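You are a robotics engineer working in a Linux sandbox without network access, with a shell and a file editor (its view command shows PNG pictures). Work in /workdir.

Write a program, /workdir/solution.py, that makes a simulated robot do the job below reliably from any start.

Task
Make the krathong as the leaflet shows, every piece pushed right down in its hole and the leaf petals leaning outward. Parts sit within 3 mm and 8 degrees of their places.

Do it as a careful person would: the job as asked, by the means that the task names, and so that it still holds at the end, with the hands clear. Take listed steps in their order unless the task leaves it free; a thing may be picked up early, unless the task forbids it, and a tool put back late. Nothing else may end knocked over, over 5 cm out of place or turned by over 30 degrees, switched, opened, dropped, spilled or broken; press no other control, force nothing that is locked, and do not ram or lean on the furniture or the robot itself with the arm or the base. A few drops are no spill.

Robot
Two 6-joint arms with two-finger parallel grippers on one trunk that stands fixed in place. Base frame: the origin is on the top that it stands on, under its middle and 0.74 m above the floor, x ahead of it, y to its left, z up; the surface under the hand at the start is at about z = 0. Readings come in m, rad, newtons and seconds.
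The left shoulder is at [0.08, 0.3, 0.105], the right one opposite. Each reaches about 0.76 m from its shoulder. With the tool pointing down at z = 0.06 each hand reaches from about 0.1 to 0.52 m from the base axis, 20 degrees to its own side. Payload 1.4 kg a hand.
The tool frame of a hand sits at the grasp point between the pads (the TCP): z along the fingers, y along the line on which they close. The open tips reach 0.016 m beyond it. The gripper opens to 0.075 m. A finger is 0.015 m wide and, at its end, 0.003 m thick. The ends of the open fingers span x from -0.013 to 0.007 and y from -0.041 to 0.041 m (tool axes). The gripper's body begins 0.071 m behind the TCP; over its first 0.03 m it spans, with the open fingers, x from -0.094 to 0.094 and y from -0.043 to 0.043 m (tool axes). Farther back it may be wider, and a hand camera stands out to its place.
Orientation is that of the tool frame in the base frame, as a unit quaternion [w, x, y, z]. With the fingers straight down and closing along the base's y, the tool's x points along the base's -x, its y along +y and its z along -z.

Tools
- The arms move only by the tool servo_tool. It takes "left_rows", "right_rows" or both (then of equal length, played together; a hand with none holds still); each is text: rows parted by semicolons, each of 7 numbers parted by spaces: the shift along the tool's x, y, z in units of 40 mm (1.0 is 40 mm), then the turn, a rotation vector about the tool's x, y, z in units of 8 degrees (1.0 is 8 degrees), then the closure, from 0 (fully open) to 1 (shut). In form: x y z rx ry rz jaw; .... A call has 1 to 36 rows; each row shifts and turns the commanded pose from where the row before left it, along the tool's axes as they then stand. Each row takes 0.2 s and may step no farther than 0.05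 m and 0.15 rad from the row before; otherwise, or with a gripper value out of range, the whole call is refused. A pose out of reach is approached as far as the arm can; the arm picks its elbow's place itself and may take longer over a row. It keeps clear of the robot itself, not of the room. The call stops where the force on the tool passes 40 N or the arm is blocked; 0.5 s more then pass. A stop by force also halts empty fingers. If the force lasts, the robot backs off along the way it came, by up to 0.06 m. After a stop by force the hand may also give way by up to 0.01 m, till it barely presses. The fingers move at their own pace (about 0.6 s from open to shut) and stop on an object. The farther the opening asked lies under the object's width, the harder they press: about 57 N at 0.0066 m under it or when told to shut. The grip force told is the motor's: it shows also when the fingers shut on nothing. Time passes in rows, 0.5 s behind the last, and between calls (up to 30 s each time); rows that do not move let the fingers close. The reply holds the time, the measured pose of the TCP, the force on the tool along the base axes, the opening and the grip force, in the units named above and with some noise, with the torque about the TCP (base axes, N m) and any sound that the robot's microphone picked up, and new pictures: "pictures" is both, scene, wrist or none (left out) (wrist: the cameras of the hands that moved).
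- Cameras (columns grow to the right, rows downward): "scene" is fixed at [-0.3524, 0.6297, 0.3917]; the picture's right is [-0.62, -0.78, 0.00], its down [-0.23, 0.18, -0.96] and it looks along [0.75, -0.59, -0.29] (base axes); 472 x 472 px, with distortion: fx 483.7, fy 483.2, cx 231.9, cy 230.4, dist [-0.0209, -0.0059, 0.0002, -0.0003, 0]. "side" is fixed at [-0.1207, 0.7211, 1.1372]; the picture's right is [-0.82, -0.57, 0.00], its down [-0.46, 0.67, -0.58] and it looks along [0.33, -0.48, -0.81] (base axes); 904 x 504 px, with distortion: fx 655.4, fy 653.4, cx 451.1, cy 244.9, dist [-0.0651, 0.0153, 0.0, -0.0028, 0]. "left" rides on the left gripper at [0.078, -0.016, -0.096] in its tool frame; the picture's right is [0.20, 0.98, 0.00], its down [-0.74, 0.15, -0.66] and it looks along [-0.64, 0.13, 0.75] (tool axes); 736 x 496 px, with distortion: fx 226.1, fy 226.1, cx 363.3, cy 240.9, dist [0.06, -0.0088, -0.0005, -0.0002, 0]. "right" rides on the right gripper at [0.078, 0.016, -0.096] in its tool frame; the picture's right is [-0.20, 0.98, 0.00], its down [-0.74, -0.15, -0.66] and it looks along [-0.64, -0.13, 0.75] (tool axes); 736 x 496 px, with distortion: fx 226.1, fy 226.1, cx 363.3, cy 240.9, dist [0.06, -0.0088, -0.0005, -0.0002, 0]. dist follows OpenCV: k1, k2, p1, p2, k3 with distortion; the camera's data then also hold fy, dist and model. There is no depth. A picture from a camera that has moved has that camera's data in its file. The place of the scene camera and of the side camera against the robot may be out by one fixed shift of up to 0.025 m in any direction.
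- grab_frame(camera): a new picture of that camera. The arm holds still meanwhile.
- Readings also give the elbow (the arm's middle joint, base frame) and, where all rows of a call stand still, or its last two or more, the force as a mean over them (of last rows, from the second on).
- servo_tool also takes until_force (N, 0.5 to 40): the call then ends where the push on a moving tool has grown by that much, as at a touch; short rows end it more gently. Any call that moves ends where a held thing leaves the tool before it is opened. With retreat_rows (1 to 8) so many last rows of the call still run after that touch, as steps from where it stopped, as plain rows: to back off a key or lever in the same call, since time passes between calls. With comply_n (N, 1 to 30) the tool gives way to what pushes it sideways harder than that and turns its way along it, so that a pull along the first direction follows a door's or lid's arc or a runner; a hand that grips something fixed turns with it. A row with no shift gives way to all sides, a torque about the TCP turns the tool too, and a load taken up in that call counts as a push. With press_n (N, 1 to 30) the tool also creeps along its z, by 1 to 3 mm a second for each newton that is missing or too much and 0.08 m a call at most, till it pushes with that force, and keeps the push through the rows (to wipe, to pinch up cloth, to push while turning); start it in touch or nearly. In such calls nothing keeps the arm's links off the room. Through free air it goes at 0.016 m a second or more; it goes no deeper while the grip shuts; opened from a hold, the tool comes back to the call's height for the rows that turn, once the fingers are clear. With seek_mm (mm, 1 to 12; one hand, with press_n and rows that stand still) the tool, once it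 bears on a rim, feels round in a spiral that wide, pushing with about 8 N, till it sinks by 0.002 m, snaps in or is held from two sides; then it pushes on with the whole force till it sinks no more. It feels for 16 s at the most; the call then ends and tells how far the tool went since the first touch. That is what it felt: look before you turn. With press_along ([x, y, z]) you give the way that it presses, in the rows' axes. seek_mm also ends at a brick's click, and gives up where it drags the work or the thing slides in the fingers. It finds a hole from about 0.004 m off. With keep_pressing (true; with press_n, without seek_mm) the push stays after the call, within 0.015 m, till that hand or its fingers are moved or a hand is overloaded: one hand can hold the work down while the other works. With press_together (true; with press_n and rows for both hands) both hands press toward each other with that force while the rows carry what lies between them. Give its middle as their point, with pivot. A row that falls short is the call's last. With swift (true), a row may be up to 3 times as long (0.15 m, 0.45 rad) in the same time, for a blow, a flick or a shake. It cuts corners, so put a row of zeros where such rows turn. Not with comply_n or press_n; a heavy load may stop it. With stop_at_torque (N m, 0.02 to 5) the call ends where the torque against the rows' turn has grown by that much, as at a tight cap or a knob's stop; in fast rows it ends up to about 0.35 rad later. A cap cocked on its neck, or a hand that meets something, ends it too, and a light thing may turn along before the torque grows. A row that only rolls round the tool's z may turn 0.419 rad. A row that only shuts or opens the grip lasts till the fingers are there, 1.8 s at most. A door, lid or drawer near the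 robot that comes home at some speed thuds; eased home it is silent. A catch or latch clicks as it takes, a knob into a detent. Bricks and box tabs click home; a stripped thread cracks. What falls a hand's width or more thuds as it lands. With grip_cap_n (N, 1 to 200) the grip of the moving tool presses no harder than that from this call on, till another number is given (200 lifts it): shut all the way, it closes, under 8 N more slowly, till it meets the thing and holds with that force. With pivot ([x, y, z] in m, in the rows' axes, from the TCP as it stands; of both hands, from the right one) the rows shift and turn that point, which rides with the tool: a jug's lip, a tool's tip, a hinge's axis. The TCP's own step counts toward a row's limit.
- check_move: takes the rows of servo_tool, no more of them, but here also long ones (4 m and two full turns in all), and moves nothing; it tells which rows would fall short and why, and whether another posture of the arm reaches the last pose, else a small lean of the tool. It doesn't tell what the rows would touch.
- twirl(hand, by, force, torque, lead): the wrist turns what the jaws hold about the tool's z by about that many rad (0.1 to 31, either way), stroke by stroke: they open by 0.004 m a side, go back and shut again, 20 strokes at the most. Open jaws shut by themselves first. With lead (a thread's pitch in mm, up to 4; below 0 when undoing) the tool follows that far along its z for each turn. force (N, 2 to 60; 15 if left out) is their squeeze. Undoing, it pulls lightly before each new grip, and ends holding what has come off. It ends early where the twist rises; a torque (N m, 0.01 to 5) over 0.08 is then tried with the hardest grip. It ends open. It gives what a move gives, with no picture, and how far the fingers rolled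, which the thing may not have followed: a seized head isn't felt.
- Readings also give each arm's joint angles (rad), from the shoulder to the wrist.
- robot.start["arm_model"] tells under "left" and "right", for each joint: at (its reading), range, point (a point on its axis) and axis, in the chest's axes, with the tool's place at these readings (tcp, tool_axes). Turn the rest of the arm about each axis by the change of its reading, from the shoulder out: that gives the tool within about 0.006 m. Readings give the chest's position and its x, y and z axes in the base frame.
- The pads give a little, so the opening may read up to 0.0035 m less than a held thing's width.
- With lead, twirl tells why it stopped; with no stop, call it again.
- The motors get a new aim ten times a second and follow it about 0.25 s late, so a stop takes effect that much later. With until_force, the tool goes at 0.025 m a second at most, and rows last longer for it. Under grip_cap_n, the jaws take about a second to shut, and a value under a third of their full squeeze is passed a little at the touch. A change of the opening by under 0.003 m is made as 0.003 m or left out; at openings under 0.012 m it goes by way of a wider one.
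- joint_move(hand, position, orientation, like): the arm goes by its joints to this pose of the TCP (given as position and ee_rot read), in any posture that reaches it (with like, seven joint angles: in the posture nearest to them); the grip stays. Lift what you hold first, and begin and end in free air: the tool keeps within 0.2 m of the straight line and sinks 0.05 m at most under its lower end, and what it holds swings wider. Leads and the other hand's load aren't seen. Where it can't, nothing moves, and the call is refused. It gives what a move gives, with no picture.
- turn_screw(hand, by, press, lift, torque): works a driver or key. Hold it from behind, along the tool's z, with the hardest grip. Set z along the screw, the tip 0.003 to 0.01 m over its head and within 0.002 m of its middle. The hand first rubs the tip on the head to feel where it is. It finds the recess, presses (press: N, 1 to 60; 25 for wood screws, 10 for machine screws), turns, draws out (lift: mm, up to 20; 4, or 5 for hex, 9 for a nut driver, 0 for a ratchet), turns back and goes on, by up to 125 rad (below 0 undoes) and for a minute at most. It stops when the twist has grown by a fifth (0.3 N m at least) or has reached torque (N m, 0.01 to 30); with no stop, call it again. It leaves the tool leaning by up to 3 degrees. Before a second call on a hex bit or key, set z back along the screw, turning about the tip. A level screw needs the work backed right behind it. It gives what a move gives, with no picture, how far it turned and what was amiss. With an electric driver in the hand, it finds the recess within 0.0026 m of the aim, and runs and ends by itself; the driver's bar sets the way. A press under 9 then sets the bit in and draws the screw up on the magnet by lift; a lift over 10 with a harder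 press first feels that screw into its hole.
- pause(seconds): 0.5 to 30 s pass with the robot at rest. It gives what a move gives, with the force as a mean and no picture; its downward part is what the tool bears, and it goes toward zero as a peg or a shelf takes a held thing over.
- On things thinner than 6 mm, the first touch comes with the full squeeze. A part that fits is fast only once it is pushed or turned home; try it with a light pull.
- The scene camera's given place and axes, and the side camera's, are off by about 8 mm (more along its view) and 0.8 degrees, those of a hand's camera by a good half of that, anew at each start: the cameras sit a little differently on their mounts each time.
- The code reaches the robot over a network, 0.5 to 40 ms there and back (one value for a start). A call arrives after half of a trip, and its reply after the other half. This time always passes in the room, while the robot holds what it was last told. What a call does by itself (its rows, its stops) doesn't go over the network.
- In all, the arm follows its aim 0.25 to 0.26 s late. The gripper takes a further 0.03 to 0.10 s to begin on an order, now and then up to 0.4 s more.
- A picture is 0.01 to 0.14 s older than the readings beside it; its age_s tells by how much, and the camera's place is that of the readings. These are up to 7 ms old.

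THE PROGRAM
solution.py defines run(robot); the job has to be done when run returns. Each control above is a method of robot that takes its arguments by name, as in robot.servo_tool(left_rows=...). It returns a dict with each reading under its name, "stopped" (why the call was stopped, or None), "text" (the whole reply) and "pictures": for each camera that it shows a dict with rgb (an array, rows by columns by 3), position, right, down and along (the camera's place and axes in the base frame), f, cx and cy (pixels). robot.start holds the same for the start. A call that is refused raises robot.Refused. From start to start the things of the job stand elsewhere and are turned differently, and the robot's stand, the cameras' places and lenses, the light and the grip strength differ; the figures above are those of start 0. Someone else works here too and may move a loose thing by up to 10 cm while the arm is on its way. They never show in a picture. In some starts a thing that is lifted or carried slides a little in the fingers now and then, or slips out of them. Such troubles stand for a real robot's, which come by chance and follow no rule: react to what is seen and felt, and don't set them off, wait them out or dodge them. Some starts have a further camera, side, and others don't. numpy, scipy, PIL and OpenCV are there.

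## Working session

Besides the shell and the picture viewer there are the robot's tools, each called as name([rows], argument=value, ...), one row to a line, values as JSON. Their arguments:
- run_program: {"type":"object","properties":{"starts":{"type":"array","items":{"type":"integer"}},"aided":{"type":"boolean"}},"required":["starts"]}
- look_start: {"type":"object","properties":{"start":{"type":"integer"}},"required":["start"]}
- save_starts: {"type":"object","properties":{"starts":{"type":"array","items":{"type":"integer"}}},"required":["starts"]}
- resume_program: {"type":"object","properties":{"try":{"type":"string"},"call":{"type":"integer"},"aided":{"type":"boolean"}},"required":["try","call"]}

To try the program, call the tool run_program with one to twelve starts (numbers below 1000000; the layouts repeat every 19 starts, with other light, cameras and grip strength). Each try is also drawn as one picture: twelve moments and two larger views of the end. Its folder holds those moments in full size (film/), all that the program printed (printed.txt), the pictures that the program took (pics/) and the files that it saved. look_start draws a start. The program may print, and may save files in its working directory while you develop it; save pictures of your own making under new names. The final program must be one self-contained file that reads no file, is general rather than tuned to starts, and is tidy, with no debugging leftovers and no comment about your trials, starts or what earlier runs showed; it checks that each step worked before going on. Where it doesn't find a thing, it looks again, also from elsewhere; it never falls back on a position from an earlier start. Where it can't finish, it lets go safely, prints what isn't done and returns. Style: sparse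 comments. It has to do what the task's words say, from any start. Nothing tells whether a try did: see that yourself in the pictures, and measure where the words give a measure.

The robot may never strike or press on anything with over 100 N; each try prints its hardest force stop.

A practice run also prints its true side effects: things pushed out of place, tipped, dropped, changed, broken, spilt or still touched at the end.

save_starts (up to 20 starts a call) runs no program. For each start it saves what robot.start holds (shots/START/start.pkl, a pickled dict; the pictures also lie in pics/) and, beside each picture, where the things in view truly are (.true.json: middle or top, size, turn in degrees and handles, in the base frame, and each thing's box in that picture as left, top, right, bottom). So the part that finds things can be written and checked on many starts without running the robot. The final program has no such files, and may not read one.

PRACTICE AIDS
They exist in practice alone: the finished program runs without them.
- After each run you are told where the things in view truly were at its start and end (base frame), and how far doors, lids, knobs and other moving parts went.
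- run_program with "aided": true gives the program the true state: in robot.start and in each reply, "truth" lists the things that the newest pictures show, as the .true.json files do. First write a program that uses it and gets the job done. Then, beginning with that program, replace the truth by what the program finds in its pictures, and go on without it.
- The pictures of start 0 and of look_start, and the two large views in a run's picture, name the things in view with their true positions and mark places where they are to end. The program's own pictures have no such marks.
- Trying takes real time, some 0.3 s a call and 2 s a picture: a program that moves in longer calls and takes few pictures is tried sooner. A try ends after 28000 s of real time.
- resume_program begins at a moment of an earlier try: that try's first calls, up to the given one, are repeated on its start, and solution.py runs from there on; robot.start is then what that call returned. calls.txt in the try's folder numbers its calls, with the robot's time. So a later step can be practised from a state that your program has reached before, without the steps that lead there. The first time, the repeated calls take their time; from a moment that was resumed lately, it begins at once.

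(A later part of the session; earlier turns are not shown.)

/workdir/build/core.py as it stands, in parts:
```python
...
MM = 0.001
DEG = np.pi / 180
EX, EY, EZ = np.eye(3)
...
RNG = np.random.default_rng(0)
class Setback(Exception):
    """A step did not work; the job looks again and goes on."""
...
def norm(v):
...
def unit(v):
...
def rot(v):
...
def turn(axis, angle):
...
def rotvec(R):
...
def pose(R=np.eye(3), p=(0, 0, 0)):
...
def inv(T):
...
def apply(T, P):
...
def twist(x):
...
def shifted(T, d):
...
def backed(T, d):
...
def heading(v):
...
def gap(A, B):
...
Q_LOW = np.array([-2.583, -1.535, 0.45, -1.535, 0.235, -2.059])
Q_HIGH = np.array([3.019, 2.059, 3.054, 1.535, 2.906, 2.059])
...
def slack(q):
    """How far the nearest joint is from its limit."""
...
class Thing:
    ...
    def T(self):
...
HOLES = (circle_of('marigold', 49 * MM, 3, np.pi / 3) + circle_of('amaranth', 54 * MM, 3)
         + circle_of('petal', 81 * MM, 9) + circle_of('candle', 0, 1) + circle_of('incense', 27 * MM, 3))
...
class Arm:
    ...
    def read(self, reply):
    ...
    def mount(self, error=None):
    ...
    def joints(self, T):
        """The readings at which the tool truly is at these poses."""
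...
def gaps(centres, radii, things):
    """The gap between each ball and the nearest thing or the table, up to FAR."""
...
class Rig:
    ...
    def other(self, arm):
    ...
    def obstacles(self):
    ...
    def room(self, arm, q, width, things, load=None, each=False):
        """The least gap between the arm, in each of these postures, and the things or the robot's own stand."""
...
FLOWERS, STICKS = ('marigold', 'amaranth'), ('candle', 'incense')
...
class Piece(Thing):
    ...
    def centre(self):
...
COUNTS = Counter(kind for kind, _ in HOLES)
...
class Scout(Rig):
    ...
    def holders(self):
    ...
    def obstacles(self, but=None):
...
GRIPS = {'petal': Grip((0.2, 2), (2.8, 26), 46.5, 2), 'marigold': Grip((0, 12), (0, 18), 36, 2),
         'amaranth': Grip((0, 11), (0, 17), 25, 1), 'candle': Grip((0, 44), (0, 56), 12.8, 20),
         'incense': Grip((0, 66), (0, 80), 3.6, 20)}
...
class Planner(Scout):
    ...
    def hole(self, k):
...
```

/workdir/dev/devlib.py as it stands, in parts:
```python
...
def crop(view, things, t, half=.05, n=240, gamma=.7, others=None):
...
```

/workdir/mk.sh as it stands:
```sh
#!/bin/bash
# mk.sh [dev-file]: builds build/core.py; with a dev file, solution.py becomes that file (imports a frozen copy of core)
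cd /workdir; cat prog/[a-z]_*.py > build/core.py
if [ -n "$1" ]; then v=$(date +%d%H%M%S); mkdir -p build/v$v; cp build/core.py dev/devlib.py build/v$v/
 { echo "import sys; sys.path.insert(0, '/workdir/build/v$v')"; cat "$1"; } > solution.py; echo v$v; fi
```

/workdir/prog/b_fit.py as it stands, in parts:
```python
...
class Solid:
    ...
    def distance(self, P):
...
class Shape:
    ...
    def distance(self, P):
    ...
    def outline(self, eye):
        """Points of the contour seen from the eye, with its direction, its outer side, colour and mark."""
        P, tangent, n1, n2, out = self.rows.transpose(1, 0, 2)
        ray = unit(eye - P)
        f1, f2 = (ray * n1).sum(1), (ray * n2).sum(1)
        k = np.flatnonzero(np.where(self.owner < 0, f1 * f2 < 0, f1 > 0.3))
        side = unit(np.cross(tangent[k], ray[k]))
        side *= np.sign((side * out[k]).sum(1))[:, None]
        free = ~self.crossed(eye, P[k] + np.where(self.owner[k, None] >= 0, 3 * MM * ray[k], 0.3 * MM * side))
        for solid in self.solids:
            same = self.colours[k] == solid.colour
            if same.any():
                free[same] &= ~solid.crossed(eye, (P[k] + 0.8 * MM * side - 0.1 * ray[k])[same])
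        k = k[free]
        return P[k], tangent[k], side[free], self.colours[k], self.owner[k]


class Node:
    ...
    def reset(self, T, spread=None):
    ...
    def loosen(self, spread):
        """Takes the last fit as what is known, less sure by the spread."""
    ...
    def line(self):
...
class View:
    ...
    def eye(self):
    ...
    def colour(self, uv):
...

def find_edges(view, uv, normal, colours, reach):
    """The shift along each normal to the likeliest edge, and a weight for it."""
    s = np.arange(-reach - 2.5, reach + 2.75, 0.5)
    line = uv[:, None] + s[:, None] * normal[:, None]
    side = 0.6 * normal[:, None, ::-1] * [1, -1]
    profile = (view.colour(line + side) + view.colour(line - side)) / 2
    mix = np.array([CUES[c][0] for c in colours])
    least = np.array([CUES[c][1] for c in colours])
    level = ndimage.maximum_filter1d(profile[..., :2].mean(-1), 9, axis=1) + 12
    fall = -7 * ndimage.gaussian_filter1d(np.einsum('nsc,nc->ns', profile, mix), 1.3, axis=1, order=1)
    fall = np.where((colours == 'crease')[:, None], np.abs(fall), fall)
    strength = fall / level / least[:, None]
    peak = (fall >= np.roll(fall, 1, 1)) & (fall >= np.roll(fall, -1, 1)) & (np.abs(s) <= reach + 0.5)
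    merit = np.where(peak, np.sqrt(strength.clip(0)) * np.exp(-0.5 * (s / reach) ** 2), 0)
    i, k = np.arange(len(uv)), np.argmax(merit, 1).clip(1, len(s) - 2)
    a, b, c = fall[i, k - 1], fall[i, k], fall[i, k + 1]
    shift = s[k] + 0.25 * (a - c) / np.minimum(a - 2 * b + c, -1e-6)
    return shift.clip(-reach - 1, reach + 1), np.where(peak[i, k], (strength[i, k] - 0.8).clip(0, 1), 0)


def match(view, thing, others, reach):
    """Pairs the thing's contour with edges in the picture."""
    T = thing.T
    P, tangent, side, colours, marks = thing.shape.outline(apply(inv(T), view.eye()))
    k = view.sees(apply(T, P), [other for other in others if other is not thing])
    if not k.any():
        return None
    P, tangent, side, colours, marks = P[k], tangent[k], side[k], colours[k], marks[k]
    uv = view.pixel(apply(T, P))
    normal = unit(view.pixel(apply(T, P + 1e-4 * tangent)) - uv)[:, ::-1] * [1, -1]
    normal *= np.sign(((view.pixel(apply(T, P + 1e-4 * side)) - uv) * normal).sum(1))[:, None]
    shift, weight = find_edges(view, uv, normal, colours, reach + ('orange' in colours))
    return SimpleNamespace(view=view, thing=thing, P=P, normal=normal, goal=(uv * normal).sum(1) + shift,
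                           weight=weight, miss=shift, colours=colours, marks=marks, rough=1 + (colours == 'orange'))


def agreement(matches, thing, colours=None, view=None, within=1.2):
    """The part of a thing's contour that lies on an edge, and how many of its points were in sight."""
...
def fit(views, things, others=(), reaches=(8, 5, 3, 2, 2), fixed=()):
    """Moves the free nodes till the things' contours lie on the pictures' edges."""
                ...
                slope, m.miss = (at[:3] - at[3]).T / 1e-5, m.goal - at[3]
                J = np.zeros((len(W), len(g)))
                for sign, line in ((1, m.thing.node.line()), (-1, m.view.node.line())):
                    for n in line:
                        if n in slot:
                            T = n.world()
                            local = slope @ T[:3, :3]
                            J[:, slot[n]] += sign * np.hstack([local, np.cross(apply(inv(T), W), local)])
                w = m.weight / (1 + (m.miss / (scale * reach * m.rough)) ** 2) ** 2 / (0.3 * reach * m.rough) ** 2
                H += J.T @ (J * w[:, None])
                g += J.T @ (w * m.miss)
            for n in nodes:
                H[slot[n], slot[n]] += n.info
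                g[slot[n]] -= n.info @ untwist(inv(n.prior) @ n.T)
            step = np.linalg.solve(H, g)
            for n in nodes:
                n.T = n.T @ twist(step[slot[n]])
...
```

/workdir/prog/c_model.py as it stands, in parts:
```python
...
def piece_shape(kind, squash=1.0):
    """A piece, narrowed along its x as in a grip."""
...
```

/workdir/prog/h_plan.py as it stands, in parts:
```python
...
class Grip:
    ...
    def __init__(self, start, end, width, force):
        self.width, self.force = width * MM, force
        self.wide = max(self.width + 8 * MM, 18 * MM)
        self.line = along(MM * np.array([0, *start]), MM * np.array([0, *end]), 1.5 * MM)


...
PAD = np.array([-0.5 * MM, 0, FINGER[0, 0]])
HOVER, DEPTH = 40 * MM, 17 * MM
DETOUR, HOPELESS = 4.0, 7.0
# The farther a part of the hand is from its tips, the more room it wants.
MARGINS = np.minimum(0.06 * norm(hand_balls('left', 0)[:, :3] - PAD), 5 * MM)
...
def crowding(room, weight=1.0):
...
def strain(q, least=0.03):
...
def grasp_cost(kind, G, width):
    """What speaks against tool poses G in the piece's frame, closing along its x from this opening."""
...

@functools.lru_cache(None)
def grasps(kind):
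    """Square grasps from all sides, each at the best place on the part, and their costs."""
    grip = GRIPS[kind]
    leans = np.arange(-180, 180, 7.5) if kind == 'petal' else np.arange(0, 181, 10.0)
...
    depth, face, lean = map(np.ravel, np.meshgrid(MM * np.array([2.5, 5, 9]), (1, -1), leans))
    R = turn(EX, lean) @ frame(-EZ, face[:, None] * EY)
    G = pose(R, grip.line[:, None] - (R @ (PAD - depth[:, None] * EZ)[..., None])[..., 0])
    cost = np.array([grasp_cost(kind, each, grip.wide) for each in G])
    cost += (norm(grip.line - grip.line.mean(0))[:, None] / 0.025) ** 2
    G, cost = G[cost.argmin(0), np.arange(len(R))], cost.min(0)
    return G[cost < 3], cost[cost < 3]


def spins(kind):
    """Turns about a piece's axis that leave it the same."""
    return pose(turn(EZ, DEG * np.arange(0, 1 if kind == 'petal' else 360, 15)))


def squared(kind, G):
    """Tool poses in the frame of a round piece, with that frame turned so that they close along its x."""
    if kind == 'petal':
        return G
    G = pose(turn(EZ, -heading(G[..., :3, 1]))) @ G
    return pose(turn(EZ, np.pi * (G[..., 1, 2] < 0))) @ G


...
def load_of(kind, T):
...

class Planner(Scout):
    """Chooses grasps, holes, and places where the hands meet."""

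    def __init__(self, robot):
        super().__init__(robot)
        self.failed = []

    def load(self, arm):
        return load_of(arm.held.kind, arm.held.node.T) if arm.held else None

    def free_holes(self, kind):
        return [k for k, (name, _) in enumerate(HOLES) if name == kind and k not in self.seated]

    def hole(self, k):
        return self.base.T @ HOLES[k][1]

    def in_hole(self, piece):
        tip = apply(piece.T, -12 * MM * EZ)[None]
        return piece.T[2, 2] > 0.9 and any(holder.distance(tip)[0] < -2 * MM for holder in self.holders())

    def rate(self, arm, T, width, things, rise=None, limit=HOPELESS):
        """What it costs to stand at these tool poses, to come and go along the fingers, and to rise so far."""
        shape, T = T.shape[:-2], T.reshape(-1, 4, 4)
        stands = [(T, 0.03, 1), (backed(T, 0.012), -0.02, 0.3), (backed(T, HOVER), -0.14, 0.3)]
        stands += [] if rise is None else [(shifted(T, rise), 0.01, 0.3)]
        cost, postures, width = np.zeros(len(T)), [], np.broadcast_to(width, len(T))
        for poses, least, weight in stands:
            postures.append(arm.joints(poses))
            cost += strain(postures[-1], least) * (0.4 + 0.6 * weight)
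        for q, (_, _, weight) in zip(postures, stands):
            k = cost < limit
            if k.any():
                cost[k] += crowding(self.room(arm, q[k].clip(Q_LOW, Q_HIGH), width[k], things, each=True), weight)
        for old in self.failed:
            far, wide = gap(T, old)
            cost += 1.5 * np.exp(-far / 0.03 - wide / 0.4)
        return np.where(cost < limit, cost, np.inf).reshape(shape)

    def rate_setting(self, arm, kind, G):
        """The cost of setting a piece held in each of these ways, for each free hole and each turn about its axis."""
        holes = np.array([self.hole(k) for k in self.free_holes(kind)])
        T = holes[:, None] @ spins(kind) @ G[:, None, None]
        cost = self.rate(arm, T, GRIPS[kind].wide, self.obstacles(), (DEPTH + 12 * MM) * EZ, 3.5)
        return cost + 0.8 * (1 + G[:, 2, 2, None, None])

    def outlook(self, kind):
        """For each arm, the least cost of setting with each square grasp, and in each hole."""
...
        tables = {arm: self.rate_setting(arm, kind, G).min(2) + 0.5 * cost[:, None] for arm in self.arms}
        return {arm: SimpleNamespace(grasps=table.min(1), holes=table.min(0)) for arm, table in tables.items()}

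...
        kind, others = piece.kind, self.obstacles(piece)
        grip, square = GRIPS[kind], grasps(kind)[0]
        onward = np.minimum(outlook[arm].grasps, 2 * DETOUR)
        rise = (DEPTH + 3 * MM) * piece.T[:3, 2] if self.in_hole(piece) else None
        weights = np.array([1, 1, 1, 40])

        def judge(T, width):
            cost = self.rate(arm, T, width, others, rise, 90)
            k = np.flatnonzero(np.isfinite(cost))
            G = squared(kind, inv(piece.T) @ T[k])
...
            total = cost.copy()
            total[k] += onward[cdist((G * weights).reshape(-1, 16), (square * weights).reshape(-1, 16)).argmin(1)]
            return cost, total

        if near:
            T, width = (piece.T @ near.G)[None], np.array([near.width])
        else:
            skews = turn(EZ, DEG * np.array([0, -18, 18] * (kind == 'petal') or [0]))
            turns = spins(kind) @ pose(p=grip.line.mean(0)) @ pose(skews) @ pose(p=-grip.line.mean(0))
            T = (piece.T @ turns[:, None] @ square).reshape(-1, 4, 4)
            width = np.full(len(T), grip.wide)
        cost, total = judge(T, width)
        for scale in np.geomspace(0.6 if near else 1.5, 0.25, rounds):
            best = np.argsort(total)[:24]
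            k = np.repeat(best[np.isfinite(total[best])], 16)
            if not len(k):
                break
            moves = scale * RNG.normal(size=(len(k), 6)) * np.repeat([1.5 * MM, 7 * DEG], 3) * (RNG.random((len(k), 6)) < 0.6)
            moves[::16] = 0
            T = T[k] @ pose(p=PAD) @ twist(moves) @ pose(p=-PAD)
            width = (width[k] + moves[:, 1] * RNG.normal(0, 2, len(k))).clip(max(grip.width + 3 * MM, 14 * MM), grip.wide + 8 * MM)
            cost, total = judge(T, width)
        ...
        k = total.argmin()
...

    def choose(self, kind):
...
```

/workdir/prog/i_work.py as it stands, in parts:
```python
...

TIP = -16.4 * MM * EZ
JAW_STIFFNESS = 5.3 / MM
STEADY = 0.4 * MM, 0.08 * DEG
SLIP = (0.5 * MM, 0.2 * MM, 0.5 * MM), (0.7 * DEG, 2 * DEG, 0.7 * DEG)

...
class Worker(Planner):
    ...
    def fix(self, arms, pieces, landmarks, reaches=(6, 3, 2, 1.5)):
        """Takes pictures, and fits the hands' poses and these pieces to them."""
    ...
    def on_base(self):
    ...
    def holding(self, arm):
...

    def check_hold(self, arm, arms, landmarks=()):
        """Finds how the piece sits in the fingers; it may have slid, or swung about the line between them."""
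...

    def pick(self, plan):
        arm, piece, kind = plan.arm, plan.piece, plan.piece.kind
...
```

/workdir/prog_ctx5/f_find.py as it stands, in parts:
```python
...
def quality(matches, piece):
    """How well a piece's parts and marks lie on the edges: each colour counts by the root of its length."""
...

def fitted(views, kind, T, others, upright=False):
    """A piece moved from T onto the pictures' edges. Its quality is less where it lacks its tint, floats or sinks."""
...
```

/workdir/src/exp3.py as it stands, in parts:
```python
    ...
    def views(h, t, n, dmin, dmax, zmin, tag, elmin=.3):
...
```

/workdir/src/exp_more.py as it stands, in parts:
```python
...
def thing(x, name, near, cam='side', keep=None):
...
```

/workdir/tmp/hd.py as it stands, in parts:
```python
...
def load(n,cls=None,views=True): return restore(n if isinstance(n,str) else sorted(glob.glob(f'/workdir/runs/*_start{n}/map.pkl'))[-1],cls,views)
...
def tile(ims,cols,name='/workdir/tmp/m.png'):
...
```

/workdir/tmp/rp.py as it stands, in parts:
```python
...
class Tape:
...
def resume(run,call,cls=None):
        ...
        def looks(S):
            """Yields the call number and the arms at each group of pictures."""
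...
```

View /workdir/tmp/m.png

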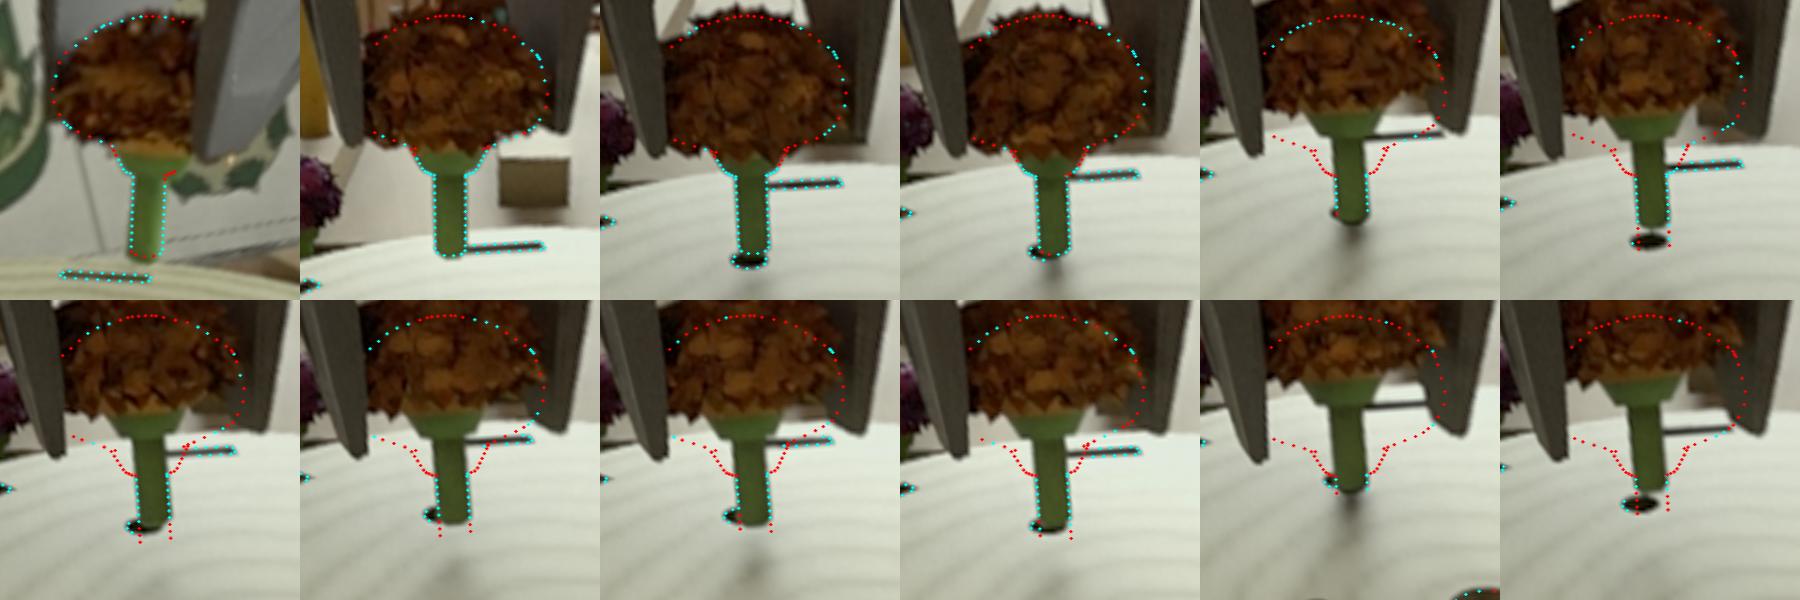

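```bash
cd /workdir; python - <<'E'
p='prog/b_fit.py';s=open(p).read()
s=s.replace("""weight=weight, miss=shift, colours=colours, marks=marks, rough=1 + (colours == 'orange'))""",
"""weight=weight, miss=shift, colours=colours, rough=1 + (colours == 'orange'),
                           trust=np.where(np.isin(colours, ('orange', 'purple')), BLOSSOM_TRUST, 1))""")
s=s.replace("w = m.weight / (1 +","w = m.trust * m.weight / (1 +")
s=s.replace("""

def find_edges(""","""
# A blossom's outline is ragged, so its points count for little.
BLOSSOM_TRUST = 0.1


def find_edges(""",1)
s=s.replace("P, tangent, side, colours, marks = thing.shape.outline(","P, tangent, side, colours = thing.shape.outline(").replace("P, tangent, side, colours, marks = P[k], tangent[k], side[k], colours[k], marks[k]","P, tangent, side, colours = P[k], tangent[k], side[k], colours[k]")
s=s.replace("return P[k], tangent[k], side[free], self.colours[k], self.owner[k]","return P[k], tangent[k], side[free], self.colours[k]").replace("its outer side, colour and mark.","its outer side and its colour.")
open(p,'w').write(s)
p='prog/i_work.py';s=open(p).read()
a=s.index('    def check_hold(');b=s.index('    def pick(')
s=s[:a]+'''    def check_hold(self, arm, arms, landmarks=(), touched=False):
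        """Finds how the piece sits in the fingers; it may have slid, or swung about the line between them."""
        piece = arm.held
        if not self.holding(arm):
            raise Setback('the %s has left the fingers' % piece.kind)
        piece.node.loosen(CREEP)
        before = piece.node.T
        seen = self.fix(arms, [piece], landmarks)
        found = [(evidence(seen.matches, piece) + 3, piece.node.T, piece.node.cover, piece.quality)]
        pivot = pose(p=apply(before, GRIPS[piece.kind].line.mean(0)))
        for slide, angle in SLIPS:
            if max(found, key=lambda each: each[0])[3] > 0.7 and not (touched and len(found) < 3):
                break
            piece.node.reset(pivot @ pose(turn(EY, angle * DEG)) @ inv(pivot) @ before @ pose(p=slide * MM * EZ), SLIP)
            matches = fit(seen.views, [piece], seen.others, (8, 5, 3, 2, 1.5), [view.node for view in seen.views])
            found.append((evidence(matches, piece) - abs(angle) / 15, piece.node.T, piece.node.cover,
                          quality(matches, piece)))
        _, piece.node.T, piece.node.cover, piece.quality = max(found, key=lambda each: each[0])
        return seen

'''+s[b:]
s=s.replace("SLIP = (0.5 * MM, 0.2 * MM, 0.5 * MM), (0.7 * DEG, 2 * DEG, 0.7 * DEG)","""CREEP, SLIP = (0.1 * MM, 0.3 * DEG), ((3 * MM, MM, 3 * MM), (5 * DEG, 10 * DEG, 5 * DEG))
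# How a held piece may have moved: along its axis in mm, and about the line between the fingers in degrees.
SLIPS = [(0, 0), (4, 0), (-5, 0), (0, 12), (0, -12), (8, 0), (4, 20), (4, -20), (-10, 0), (0, 30), (0, -30), (0, 50), (0, -50)]""")
open(p,'w').write(s)
p='prog/f_find.py';s=open(p).read()
s=s.replace('''def fitted(views''','''def evidence(matches, piece):
    """What speaks for a piece's pose; parts that it puts out of sight add nothing."""
    parts = np.array([agreement(matches, piece, [colour]) for colour in np.unique(piece.shape.colours)])
    return (parts[:, 0] - 0.3) @ parts[:, 1]


def fitted(views''',1)
open(p,'w').write(s)
E
./mk.sh; cat > tmp/r1.py <<'E'
from rp import *
S=resume('031',13);a=S.right;ims=[]
for n,arms in S.looks():
    t=time.time();p=a.held;seen=S.check_hold(a,arms,S.on_base(),n in(34,68));H=inv(S.hole(2))@p.T
    J=H[:3,:3]@np.c_[np.eye(3),-np.cross(np.eye(3),TIP)];sd=np.sqrt(np.diag(J@p.node.cover@J.T))
    print(n,'q%.2f'%p.quality,'tip',np.round(1e3*apply(H,TIP),1),'sd',np.round(sd*1e3,2),'in hand',np.round(1e3*apply(p.node.T,TIP),1),'axis',np.degrees(H[:2,2]).round(1),'%.1fs'%(time.time()-t))
    ims.append(crop(seen.views[0],[S.base,p],apply(p.T,[0,0,.004]),.028,300))
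tile(ims,6)
E
cd tmp; python r1.py
```

```text
17 q0.74 tip [-1.2 -0.2 16.2] sd [0.3  0.56 0.24] in hand [-3.5  0.2 39.2] axis [2.6 3.4] 0.2s
20 q0.75 tip [-1.  -0.8 16. ] sd [0.13 0.26 0.15] in hand [-3.3  0.  39.2] axis [1.7 4.3] 0.2s
28 q0.69 tip [ 0.1 -1.5  3. ] sd [0.15 0.25 0.14] in hand [-3.2 -0.1 39.1] axis [-0.2  4.2] 0.6s
31 q0.70 tip [-0.9 -5.2  2.7] sd [0.53 1.02 0.42] in hand [-1.   0.4 38.3] axis [0.7 7.9] 0.6s
34 q0.71 tip [-1.3 -4.   0.7] sd [0.13 0.24 0.21] in hand [-0.8  0.1 31.7] axis [ 2. 14.] 0.2s
37 q0.74 tip [-1.2 -4.1  6.3] sd [0.11 0.19 0.16] in hand [-0.9  0.1 32. ] axis [ 1.8 14.3] 0.2s
42 q0.74 tip [-1.8 -8.1  5.5] sd [0.11 0.18 0.15] in hand [-0.9  0.  31.8] axis [ 1.5 14.3] 0.2s
49 q0.71 tip [-2.2 -9.7  3.9] sd [0.1  0.16 0.14] in hand [-0.8 -0.1 31.8] axis [ 1.9 14.6] 0.2s
57 q0.73 tip [-1.5 -8.7  3.2] sd [0.1  0.17 0.14] in hand [-0.8 -0.2 31.7] axis [ 1.6 15. ] 0.2s
65 q0.75 tip [-1.9 -6.5  4.7] sd [0.09 0.16 0.13] in hand [-0.8 -0.2 31.7] axis [ 1.8 14.2] 0.2s
68 q0.73 tip [-1.4 -6.7  1.7] sd [0.14 0.28 0.22] in hand [-1.  -0.1 25.3] axis [ 1.6 14.9] 0.2s
71 q0.74 tip [-1.2 -6.7  6.9] sd [0.12 0.25 0.17] in hand [-1.  -0.  25.3] axis [ 1.3 14.7] 0.2s
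```

```bash
cd /workdir/tmp; sed -i 's/    ims.append(crop(seen.views\[0\].*/    if n in (17,28,31,34,42,71): ims+=[crop(v,[S.base,p],apply(p.T,[0,0,.002]),.028,300) for v in seen.views];print("   eyes",[np.round(1e3*apply(inv(S.hole(2)),v.eye())) for v in seen.views])/' r1.py; python r1.py | grep eyes
```

```text
   eyes [array([  98., -168.,   81.]), array([-26., -66., 153.])]
   eyes [array([ -73., -136.,   85.]), array([-26., -70., 138.])]
   eyes [array([ -72., -136.,   85.]), array([-26., -66., 139.])]
   eyes [array([ -72., -136.,   85.]), array([-23., -62., 133.])]
   eyes [array([ -72., -136.,   85.]), array([-25., -66., 138.])]
   eyes [array([ -73., -136.,   84.]), array([-22., -71., 130.])]
```

View /workdir/tmp/m.png

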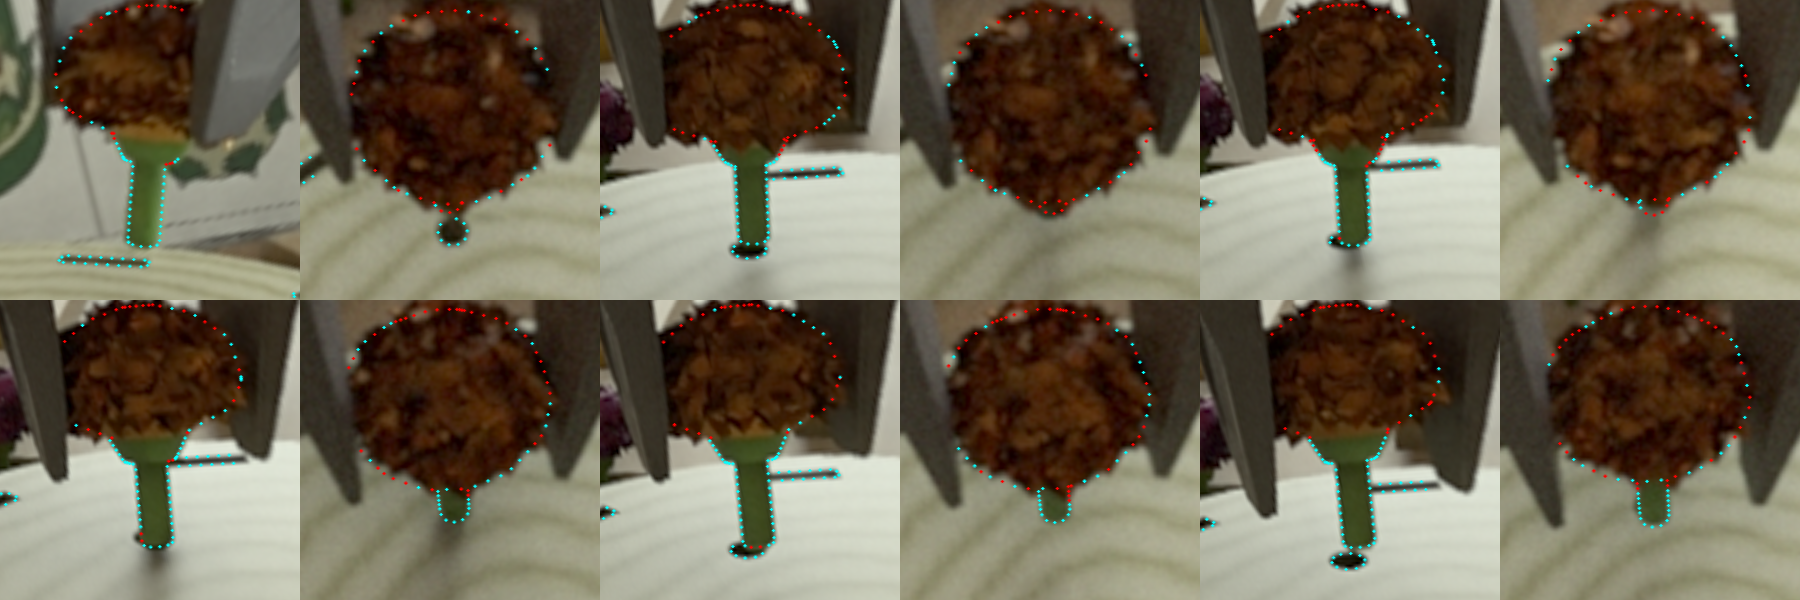

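```bash
cd /workdir
cd tmp; python - <<'E'
from hd import *
for n in range(19):
    d=pickle.load(open(sorted(glob.glob(f'/workdir/runs/*_start{n}/map.pkl'))[-1],'rb'))
    print(n,' | '.join(k[:3]+' '+' '.join('%d'%np.degrees(np.arccos(T[2,2].clip(-1,1)))+('r%d'%abs(np.degrees(np.arcsin(T[2,0]))) if k=='petal' and abs(T[2,0])>.2 else '') for kk,T,q,u in d['loose'] if kk==k) for k in ('marigold','amaranth','petal')))
E
```

```text
0 mar 1 3 1 | ama 0 0 2 | pet 0 0 0 106 77 49 77 118r15 107
1 mar 1 1 0 | ama 0 1 0 | pet 0 93r13 107 95r18 76 107 95r17 107 106
2 mar 1 1 86 | ama 0 0 1 | pet 0 0 95r21 58 74 89 58 118r14 77
3 mar 55 1 85 | ama 0 0 0 | pet 106 58 77 81 83 69r22 58 86r12
4 mar 2 0 1 | ama 1 1 1 | pet 0 0 0 70r11 77 118r13 106 76 85
5 mar 2 55 178 | ama 0 0 1 | pet 0 0 0 0 61 97r14 107 77 106
6 mar 1 1 1 | ama 0 0 1 | pet 0 1 51 52 95 92 107 84r11 48
7 mar 2 2 2 | ama 1 0 0 | pet 0 107 117r13 109r20 55 83r22 77 95 78r13
8 mar 1 1 94 | ama 0 1 70 | pet 0 0 110r18 77 107 77 105r19 86r14 55
9 mar 1 1 1 | ama 1 1 1 | pet 0 0 0 1 107 92r13 77 95r15 4
10 mar 2 2 2 | ama 1 0 0 | pet 0 0 0 77 106 76 119r14 87 91r15
11 mar 0 2 0 | ama 0 1 91 | pet 0 0 0 79 79 50 77 77 77
12 mar 0 0 94 | ama 0 0 70 | pet 0 0 0 96r18 95r17 76 107 115r15 97r18
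13 mar 1 2 0 | ama 0 0 0 | pet 0 77 83 84r22 77 85 78 87r17 65
14 mar 0 2 58 | ama 0 78 1 | pet 0 0 0 0 91 77 108r16 58 102r20
15 mar 2 1 1 | ama 1 0 92 | pet 71r14 49 97r20 98r20 55 83 68 5 61
16 mar 56 1 179 | ama 1 0 1 | pet 0 1 54 79r13 79 106 51 86 77
17 mar 1 0 1 | ama 68 1 1 | pet 0 0 77 53 50 107 80 110r20 79
18 mar 0 0 2 | ama 1 1 1 | pet 0 94r17 81r16 112r17 106 78 95 92r12 77
```

```bash
cd /workdir; python - <<'E'
p='prog/h_plan.py';s=open(p).read()
s=s.replace("self.wide = max(self.width + 8 * MM, 18 * MM)","self.wide, self.slack = max(self.width + 8 * MM, 18 * MM), max(self.width + 4 * MM, 14 * MM)")
s=s.replace("DETOUR, HOPELESS = 4.0, 7.0","DETOUR, HOPELESS = 5.5, 7.0")
s=s.replace("""    leans = np.arange(-180, 180, 7.5) if kind == 'petal' else np.arange(0, 181, 10.0)
    leans = leans[np.abs(leans) < 181] * DEG
""","""    leans = DEG * (np.arange(-180, 180, 7.5) if kind == 'petal' else np.arange(0, 181, 7.5))
""")
s=s.replace('''def squared(kind, G):''','''# How the pieces lie on a bare table: either face up.
RESTS = {'petal': turn(EX, DEG * np.array([107, -78])),
         **{kind: turn(EX, tilt * DEG) @ turn(EZ, np.array([0, np.pi]))
            for kind, tilt in (('marigold', 57), ('amaranth', 69), ('candle', 90), ('incense', 90))}}


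def from_above(R, G):
    """Which grasps can be made on a piece that lies like this."""
    return G[:, :3, 2] @ R[2] < -0.66


def squared(kind, G):''')
a=s.index('class Planner(')
s=s[:a]+'''class Planner(Scout):
    """Chooses grasps, holes, and places to lay a piece down for a better grasp."""

    def __init__(self, robot):
        super().__init__(robot)
        self.failed = []

    def load(self, arm):
        return load_of(arm.held.kind, arm.held.node.T) if arm.held else None

    def free_holes(self, kind):
        return [k for k, (name, _) in enumerate(HOLES) if name == kind and k not in self.seated]

    def hole(self, k):
        return self.base.T @ HOLES[k][1]

    def in_hole(self, piece):
        tip = apply(piece.T, -14 * MM * EZ)[None]
        return piece.T[2, 2] > 0.9 and any(holder.distance(tip)[0] < -2 * MM for holder in self.holders())

    def rate(self, arm, T, width, things, rise=None, limit=HOPELESS):
        """What it costs to stand at these tool poses, to come and go along the fingers, and to rise so far."""
        shape, T = T.shape[:-2], T.reshape(-1, 4, 4)
        stands = [(T, 0.03, 1), (backed(T, 0.012), -0.02, 0.3), (backed(T, HOVER), -0.14, 0.3)]
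        stands += [] if rise is None else [(shifted(T, rise), 0.01, 0.3)]
        cost, postures, width = np.zeros(len(T)), [], np.broadcast_to(width, len(T))
        for poses, least, weight in stands:
            postures.append(arm.joints(poses))
            cost += strain(postures[-1], least) * (0.4 + 0.6 * weight)
        for q, (_, _, weight) in zip(postures, stands):
            k = cost < limit
            if k.any():
                cost[k] += crowding(self.room(arm, q[k].clip(Q_LOW, Q_HIGH), width[k], things, each=True), weight)
        for old in self.failed:
            far, wide = gap(T, old)
            cost += 1.5 * np.exp(-far / 0.03 - wide / 0.4)
        return np.where(cost < limit, cost, np.inf).reshape(shape)

    def rate_setting(self, arm, kind, G, k, limit=3.5):
        """The cost of setting a piece in a hole, for each of these grasps and each turn about its axis."""
        balls = load_of(kind, self.hole(k))
        cost = self.rate(arm, self.hole(k) @ spins(kind) @ G[:, None], GRIPS[kind].slack,
                         self.obstacles(self.seated.get(k)), (DEPTH + 12 * MM) * EZ, limit)
        covered = gaps(balls[:, :3], balls[:, 3], self.loose).min() < -MM
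        blind = unit(apply(G, arm.mount()[:3, 3]) - TIP)[:, 2] > 0.75
        return cost + (0.8 * (1 + G[:, 2, 2]) + 0.4 * blind + DETOUR * covered)[:, None]

    def outlook(self, kind, holes):
        """For each arm, the cost of setting with each square grasp in each of these holes."""
        G, cost = grasps(kind)
        tables = {arm: np.transpose([self.rate_setting(arm, kind, G, k).min(1) + 0.5 * cost for k in holes])
                  for arm in self.arms}
        best = np.minimum(*tables.values())
        suits = np.array([best[from_above(R, G)].min(0) < DETOUR for R in RESTS[kind]])
        faces = [int(piece.T[2, 1] < 0) for piece in self.loose if piece.kind == kind == 'petal' and not self.in_hole(piece)]
        demand = np.minimum((suits / np.maximum(suits.sum(1, keepdims=True), 1))[faces].sum(0), 1)
        return SimpleNamespace(holes=holes, demand=demand, suits=suits.any(1),
                               costs={arm: (table + demand).min(1) for arm, table in tables.items()})

    def onward(self, piece, arm, outlook):
        """What is still to pay once the arm has the piece, for each square grasp."""
        G = grasps(piece.kind)[0]
        suits = outlook.suits[int(piece.T[2, 1] < 0)] if piece.kind == 'petal' else outlook.suits.any()
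        awkward = np.min([G[:, :3, 2] @ R[2] for R in RESTS[piece.kind]], 0) + 0.75
        return np.minimum(outlook.costs[arm], DETOUR * (2 - suits) + 6 * awkward.clip(0))

    def plan_pick(self, piece, arm, outlook, rounds, near=None):
        """The best way for this arm to take the piece: square grasps first, then small changes to them."""
        kind, others = piece.kind, self.obstacles(piece)
        grip, square, onward = GRIPS[kind], grasps(kind)[0], self.onward(piece, arm, outlook)
        rise = (DEPTH + 3 * MM) * piece.T[:3, 2] if self.in_hole(piece) else None
        weights = np.array([1, 1, 1, 20])

        def judge(T, width):
            cost = self.rate(arm, T, width, others, rise, 90)
            k = np.flatnonzero(np.isfinite(cost))
            G = squared(kind, inv(piece.T) @ T[k])
            cost[k] += grasp_cost(kind, G, width[k]) if len(k) else 0
            total = cost.copy()
            total[k] += onward[cdist((G * weights).reshape(-1, 16), (square * weights).reshape(-1, 16)).argmin(1)]
            return cost, total

        if near:
            T, width = (piece.T @ near.G)[None], np.array([near.width])
        else:
            skews = turn(EZ, DEG * np.array([0, -18, 18] * (kind == 'petal') or [0]))
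            turns = spins(kind) @ pose(p=grip.line.mean(0)) @ pose(skews) @ pose(p=-grip.line.mean(0))
            T = (piece.T @ turns[:, None] @ square).reshape(-1, 4, 4)
            T = T[T[:, 2, 2] < -0.3]
            width = np.full(len(T), grip.wide)
        cost, total = judge(T, width)
        for scale in np.geomspace(0.6 if near else 1.5, 0.25, rounds):
            best = np.argsort(total)[:24]
            k = np.repeat(best[np.isfinite(total[best])], 16)
            if not len(k):
                break
            moves = scale * RNG.normal(size=(len(k), 6)) * np.repeat([1.5 * MM, 7 * DEG], 3) * (RNG.random((len(k), 6)) < 0.6)
            moves[::16] = 0
            T = T[k] @ pose(p=PAD) @ twist(moves) @ pose(p=-PAD)
            width = (width[k] + moves[:, 1] * RNG.normal(0, 2, len(k))).clip(grip.slack, grip.wide + 8 * MM)
            cost, total = judge(T, width)
            keep = total.reshape(-1, 16).argmin(1) + np.arange(0, len(k), 16)
            T, width, cost, total = T[keep], width[keep], cost[keep], total[keep]
        k = total.argmin()
        lifted = load_of(kind, shifted(piece.T, 8 * MM * EZ))
        covered = gaps(lifted[:, :3], lifted[:, 3], [other for other in self.loose if other is not piece]).min() < -MM
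        ease = 0.7 * (kind == 'petal' and rise is not None)
        return SimpleNamespace(piece=piece, arm=arm, G=inv(piece.T) @ T[k], width=width[k], outlook=outlook, risk=cost[k],
                               onward=np.nan_to_num(total[k]) - cost[k], cost=total[k] + ease + 3 * covered + 3 * (not piece.sure))

    def choose(self, pieces, outlook):
        """The cheapest way to take one of these pieces; None if there is no safe one."""
        rough = [self.plan_pick(piece, arm, outlook, 0) for piece in pieces for arm in self.arms]
        best = None
        for plan in sorted((plan for plan in rough if np.isfinite(plan.cost)), key=lambda plan: plan.cost):
            if best and (plan.cost - 0.9 * plan.risk > best.cost or best.risk < 2.2):
                continue
            plan = self.plan_pick(plan.piece, plan.arm, outlook, 4 if plan.risk < 2 else 12)
            if plan.risk < HOPELESS and (not best or plan.cost < best.cost):
                best = plan
        return best

    def plan_swap(self, plan):
        """A way to move a seated petal on to a free slot, so that its own is free for a petal that reaches no other."""
        options = []
        for k, piece in self.seated.items():
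            if piece.kind == 'petal':
                gain = self.plan_pick(plan.piece, plan.arm, self.outlook('petal', [k]), 0).onward
                move = self.choose([piece], plan.outlook) if gain < 1.7 * DETOUR else None
                if move and move.onward < DETOUR:
                    options.append((move.cost + gain, move))
        return min(options, key=lambda option: option[0])[1] if options else None

    def plan_rest(self, arm, outlook):
        """A tool pose at which to lay the held piece on a free part of the table, where it is best taken again."""
        kind, count, things = arm.held.kind, 12000, self.obstacles()
        shape, G = piece_shape(kind), grasps(kind)[0]
        spots = RNG.uniform((0.13, -0.5, 0.01), (0.52, 0.5, 0.01), (count, 3))
        free = np.min([thing.distance(spots) for thing in things], 0) - shape.hull.radius
        spots, free = spots[free > 0], free[free > 0]
        rests = turn(EZ, RNG.uniform(-np.pi, np.pi, len(spots))) @ RESTS[kind][RNG.integers(2, size=len(spots))]
        errors = RNG.normal(0, 1, (len(spots), 3)) * RNG.random((len(spots), 1)) * DEG * np.array([22, 0, 14])

        def lying(R):
            heights = -(R[:, 2] @ shape.points.T).min(1, keepdims=True)
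            return pose(R, (spots - R @ shape.hull.centre) * [1, 1, 0] + heights * EZ)

        T = shifted(lying(rests @ rot(errors)), MM * EZ) @ inv(arm.held.node.T)
        cost = (norm(errors) / (18 * DEG)) ** 2 + 3 * np.exp(-free / 0.02) + strain(arm.joints(T)) + 9 * (T[:, 2, 2] > -0.55)
        places, best = lying(rests), (np.inf, None)
        for k in np.argsort(cost + RNG.random(len(cost)))[:80]:
            total = cost[k] + self.rate(arm, T[k], GRIPS[kind].wide, things)
            if total < best[0]:
                usable = from_above(rests[k], G)
                again = [self.rate(each, places[k] @ G[usable], GRIPS[kind].wide, things)
                         + np.minimum(outlook.costs[each][usable], DETOUR) for each in self.arms]
                best = min(best, (total + min(np.min(again), 2 * DETOUR), T[k]), key=lambda option: option[0])
        return best[1]
'''
s=s.replace("HOVER, DEPTH = 40 * MM, 17 * MM","HOVER, DEPTH, TIP = 40 * MM, 16.4 * MM, -16.4 * MM * EZ")
open(p,'w').write(s)
p='prog/i_work.py';s=open(p).read();s=s.replace("TIP = -16.4 * MM * EZ\n","");open(p,'w').write(s)
E
./mk.sh; cat > tmp/t30.py <<'E'
"""Plans whole jobs with ideal moves."""
from hd import *
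import warnings;warnings.simplefilter('ignore')
from t22 import lean,tilt
def why(S,b):
    ob=S.obstacles(b.piece);q=b.arm.joints(b.piece.T@b.G)[None]
    each=[(S.room(b.arm,q,b.width,o,each=True)-.3*MARGINS).min() for o in [[]]+[[o] for o in ob]]
    w=int(np.argmin(each));G=squared(b.piece.kind,b.G)
    return '%.1f %s sl%.2f sk%d'%(each[w]*1e3,'self/table' if w==0 else getattr(ob[w-1],'kind',None) or (['pole','pole','plate','plate','post','basket','leaflet','base','rackL','rackR'])[w-1],slack(q)[0],np.degrees(np.arccos(abs(G[0,1]))))
def ideal(b):
    T=inv(squared(b.piece.kind,b.G))
    return aligned(b.piece.kind,T)
for n in map(int,sys.argv[1:]):
  S=load(n,Planner,False);t0=time.time();line=''
  for kind in COUNTS:
    for it in range(30):
      P=[p for p in S.loose if p.kind==kind]
      if not P: break
      O=S.outlook(kind,S.free_holes(kind));b=S.choose(P,O)
      if not b:
        for p in P:
          b=min((S.plan_pick(p,a,O,12) for a in S.arms),key=lambda b:b.risk);line+='\n     NONE %s %s t%d %.1f %s\n'%(kind,p.centre[:2].round(2),tilt(p),b.risk,why(S,b));S.loose.remove(p)
        break
      tag=kind[0]
      if b.onward>1.7*DETOUR and kind=='petal':
        m=S.plan_swap(b)
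        if m: b=m;tag='SWAP'
        else: tag='noswap'
      a=b.arm;a.held=Piece(kind,ideal(b))
      if b.piece in S.loose: S.loose.remove(b.piece)
      S.seated={k:p for k,p in S.seated.items() if p is not b.piece}
      c=np.array([S.rate_setting(a,kind,inv(a.held.node.T)[None],k,5.5)[0].min() for k in O.holes])
      line+=' %s%s'%(tag,a.hand[0].upper())+('(t%d r%.1f %s)'%(tilt(b.piece),b.risk,why(S,b)) if b.risk>3.5 else '')
      if np.isfinite(c).any():
        j=np.argmin(c+O.demand);k=O.holes[j];S.seated[k]=Piece(kind,S.hole(k));line+='%d'%k+('[%.1f]'%c[j] if c[j]>3 else '')
      else:
        T=S.plan_rest(a,O)
        if T is None: line+=' NOREST';a.held=None;continue
        W=T@a.held.node.T;R=min((turn(EZ,heading((W[:3,:3]@R0.T)[:,0]))@R0 for R0 in RESTS[kind]),key=lambda R:norm(rotvec(R.T@W[:3,:3])))
        S.loose.append(Piece(kind,pose(R,W[:3,3]*[1,1,0]-(piece_shape(kind).points@R[2]).min()*EZ)));line+='~'+('!' if b.onward<DETOUR else '')
      a.held=None
  print(n,'%.0fs'%(time.time()-t0),line,flush=True)
E
cat >> prog/h_plan.py <<'E'
E
python - <<'E'
p='/workdir/prog/h_plan.py';s=open(p).read()
s=s.replace('''@functools.lru_cache(None)
def piece_balls''','''def aligned(kind, T):
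    """A piece's pose in the tool's frame once the fingers have shut: in their middle and, but for a flower, square."""
    middle, x = GRIPS[kind].line.mean(0), T[:3, 0] * np.sign(T[1, 0])
    R = T[:3, :3] if kind in FLOWERS else turn(unit(np.cross(x, EY)), np.arccos(min(x[1], 1))) @ T[:3, :3]
    return pose(R, apply(T, middle) * [1, 0, 1] - R @ middle)


@functools.lru_cache(None)
def piece_balls''');open(p,'w').write(s)
E
./mk.sh; cd tmp; export OMP_NUM_THREADS=1 OPENBLAS_NUM_THREADS=1; (timeout 550 python t30.py 0 2 4 6 8 10 12 14 16 18 > o1.txt 2>&1 &) ; timeout 550 python t30.py 1 3 5 7 9 11 13 15 17 > o2.txt 2>&1; sleep 5; cat o1.txt o2.txt
```

```text
Traceback (most recent call last):
  File "/workdir/tmp/t30.py", line 19, in <module>
    O=S.outlook(kind,S.free_holes(kind));b=S.choose(P,O)
  File "/workdir/build/core.py", line 1720, in outlook
    suits = np.array([best[from_above(R, G)].min(0) < DETOUR for R in RESTS[kind]])
                      ~~~~~~~~~~~~~~~~~~~~~~~~~~^^^
ValueError: zero-size array to reduction operation minimum which has no identity
Traceback (most recent call last):
  File "/workdir/tmp/t30.py", line 19, in <module>
    O=S.outlook(kind,S.free_holes(kind));b=S.choose(P,O)
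  File "/workdir/build/core.py", line 1720, in outlook
    suits = np.array([best[from_above(R, G)].min(0) < DETOUR for R in RESTS[kind]])
                      ~~~~~~~~~~~~~~~~~~~~~~~~~~^^^
ValueError: zero-size array to reduction operation minimum which has no identity
```

```bash
cd /workdir; python - <<'E'
p='/workdir/prog/h_plan.py';s=open(p).read()
s=s.replace("""    leans = DEG * (np.arange(-180, 180, 7.5) if kind == 'petal' else np.arange(0, 181, 7.5))
""","").replace("(1, -1), leans))","(1, -1), DEG * np.arange(-180, 180, 7.5)))")
s=s.replace("1 if kind == 'petal' else 360, 15","1 if kind == 'petal' else 180, 15")
a=s.index("RESTS = {");b=s.index("def from_above")
s=s[:a]+"""RESTS = {kind: turn(EX, DEG * np.array(tilts)) for kind, tilts in (
    ('petal', (107, -78)), ('marigold', (57, -57)), ('amaranth', (69, -69)), ('candle', (90, -90)), ('incense', (90, -90)))}


"""+s[b:]
s=s.replace("""    if kind == 'petal':
        return G
    G = pose(turn(EZ, -heading(G[..., :3, 1]))) @ G
    return pose(turn(EZ, np.pi * (G[..., 1, 2] < 0))) @ G
""","""    return G if kind == 'petal' else pose(turn(EZ, -heading(G[..., :3, 1]))) @ G
""")
open(p,'w').write(s)
E
./mk.sh; cd tmp; export OMP_NUM_THREADS=1 OPENBLAS_NUM_THREADS=1; (timeout 560 python t30.py 0 2 4 6 8 10 12 14 16 18 > o1.txt 2>&1 &) ; timeout 560 python t30.py 1 3 5 7 9 11 13 15 17 > o2.txt 2>&1; sleep 5; cat o1.txt o2.txt
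```

```text
0 108s  mR1 mR0 mR2 aR4 aR5 aR(t2 r6.1 -1.6 rackR sl0.62 sk1)3[3.9] pL6 pL13 pL8 pL11 pL~ pL~ pL~ pL~ pL~ pL~ pL~ pL~ pL~ pL~ pR~ pL~ pL~ pR~ pL~ pL~ pL~ pL~ pL~ pL~ pL~ pL~ pL~ pR~ pR~ pL~ cR15 iR18 iR17 iR16
2 94s  mR0 mR1 mR~ mR2 aR4 aR3 aR5 pL12 pL13 pR9 pL~ pL~ pR~ pL14 pR~ pR~ pR~ pR~ pR7 pL~ pL~ pL~ pL~ pR~ pR~ pR~ pR6 pR~ pR~ pR~ pL~ pL~ pL~ pL~ pL~ pL~ pL~ cR15 iR17 iR16 iR18
4 84s  mR1 mR0 mR2 aR4 aR5 aR3 pL6 pL13 pL11 pL~ pL~ pL14 pR~ pL~ pL7 pR~ pL~ pL~ pL~ pL~ pL~ pL~ pL~ pL~ pL~ pL~ pL~ pL~ pL~ pL~ pL~ pL~ pL~ pL~ pL~ pL~ cR15 iR18 iR17 iR16
6 96s  mR1 mR0 mR2 aR5 aL3 aR4 pL6 pL13 pL8 pL11 pL~ pL~ pL~ pR~ pR~ pR~! pR14[5.6] pL7[3.9] pL~ pL~ pL~ pL~ pL~ pL~ pL~ pL~ pL~ pL~ pL~ pL~ pL~ pR~ pR~ pR~ pR~ pR~ cR15 iR18 iR17 iR16
8 87s  mR0 mR1 mR~ mR2 aR4 aR3 aR5 pR6 pL12 pL14 pL~ pL~ pL~ pL~ pL~ pL~ pL~ pL~ pL~ pL~ pL11 pL~ pL~ pL~ pL~ pL~ pL~ pL~ pL~ pL~ pL~ pL~ pL~ pL~ pL~ pL~ pL~ cR15 iR17 iR16 iR18
1 110s  mR1 mR0 mR2 aR4 aR5 aR3 pL6 pL~! pL~ pL14 pL~ pR~ pR~ pR~ pL11 pR~ pL~ pL~ pL~ pL~ pL~ pR~ pR10 pL~ pL~ pR~ pR~ pR~ pR~ pL~ pL~ pL~ pR~ pR~ pL~ pR~ cR15 iR18 iR17 iR16
3 86s  mR0 mR~ mR1 mR~ mR2 aR4 aR3 aR5 pL6 pL7[5.9] pR~ pL~ pL12 pL~ pL~ pL~ pL~ pL~ pL~ pL~ pL~ pL~ pL~ pL~ pL~ pL~ pL~ pL~ pL~ pL~ pL~ pL~ pL~ pL~ pL~ pL~ pL~ pL~ cR15 iR18 iR17 iR16
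5 78s  mR1 mR0 mR~ mL2 aR4 aR5 aR3 pL6 pL12 pR8 pL13 pL14 pL~ pL~ pR~ pR7 pL~ pR~ pR~ pR~ pL~ pL~ pL~ pL~ pL~ pL~ pL~ pL~ pL~ pL~ pL~ pL~ pL~ pL~ pL~ pL~ pL~ cR15 iR18 iR17 iR16
7 92s  mR1 mR0 mR2 aR4 aR3 aR5 pL6 pL11 pL~ pL~ pL~ pL~ pL~ pL14 pR~ pL~ pL~ pL~ pL~ pL~ pL~ pR~ pL~ pR~ pR~ pR~ pR~ pR~ pR~ pR~ pR~ pR~ pR~ pR~ pR~ pR~ cR15 iR18 iR17 iR16
9 91s  mR1 mR0 mR2 aR4 aR5 aR3 pR6 pR8 pL13 pL14 pL10 pL~ pL~ pL~ pL~ pR~ pL~ pL~ pL~ pL~ pR~ pL~ pR~ pR7 pL~ pL~ pR~ pL~ pR~ pR~ pR~ pL~ pR~ pL~ pR~ pR~ cR15 iR18 iR17 iR16
11 91s  mR0 mR1 mR2 aR4 aR3 aR~ aR5 pL9 pL12 pL14 pR7 pR NOREST pR~ pL~ pL~ pL~ pL~ pL~ pL~ pL~ pL~ pL~ pL~ pL~ pL~ pL~ pL~ pL~ pL~ pL~ pL~ pL~ pL~ pL~ pL~ pL~ pL~ cR15 iR17 iR18 iR16
```

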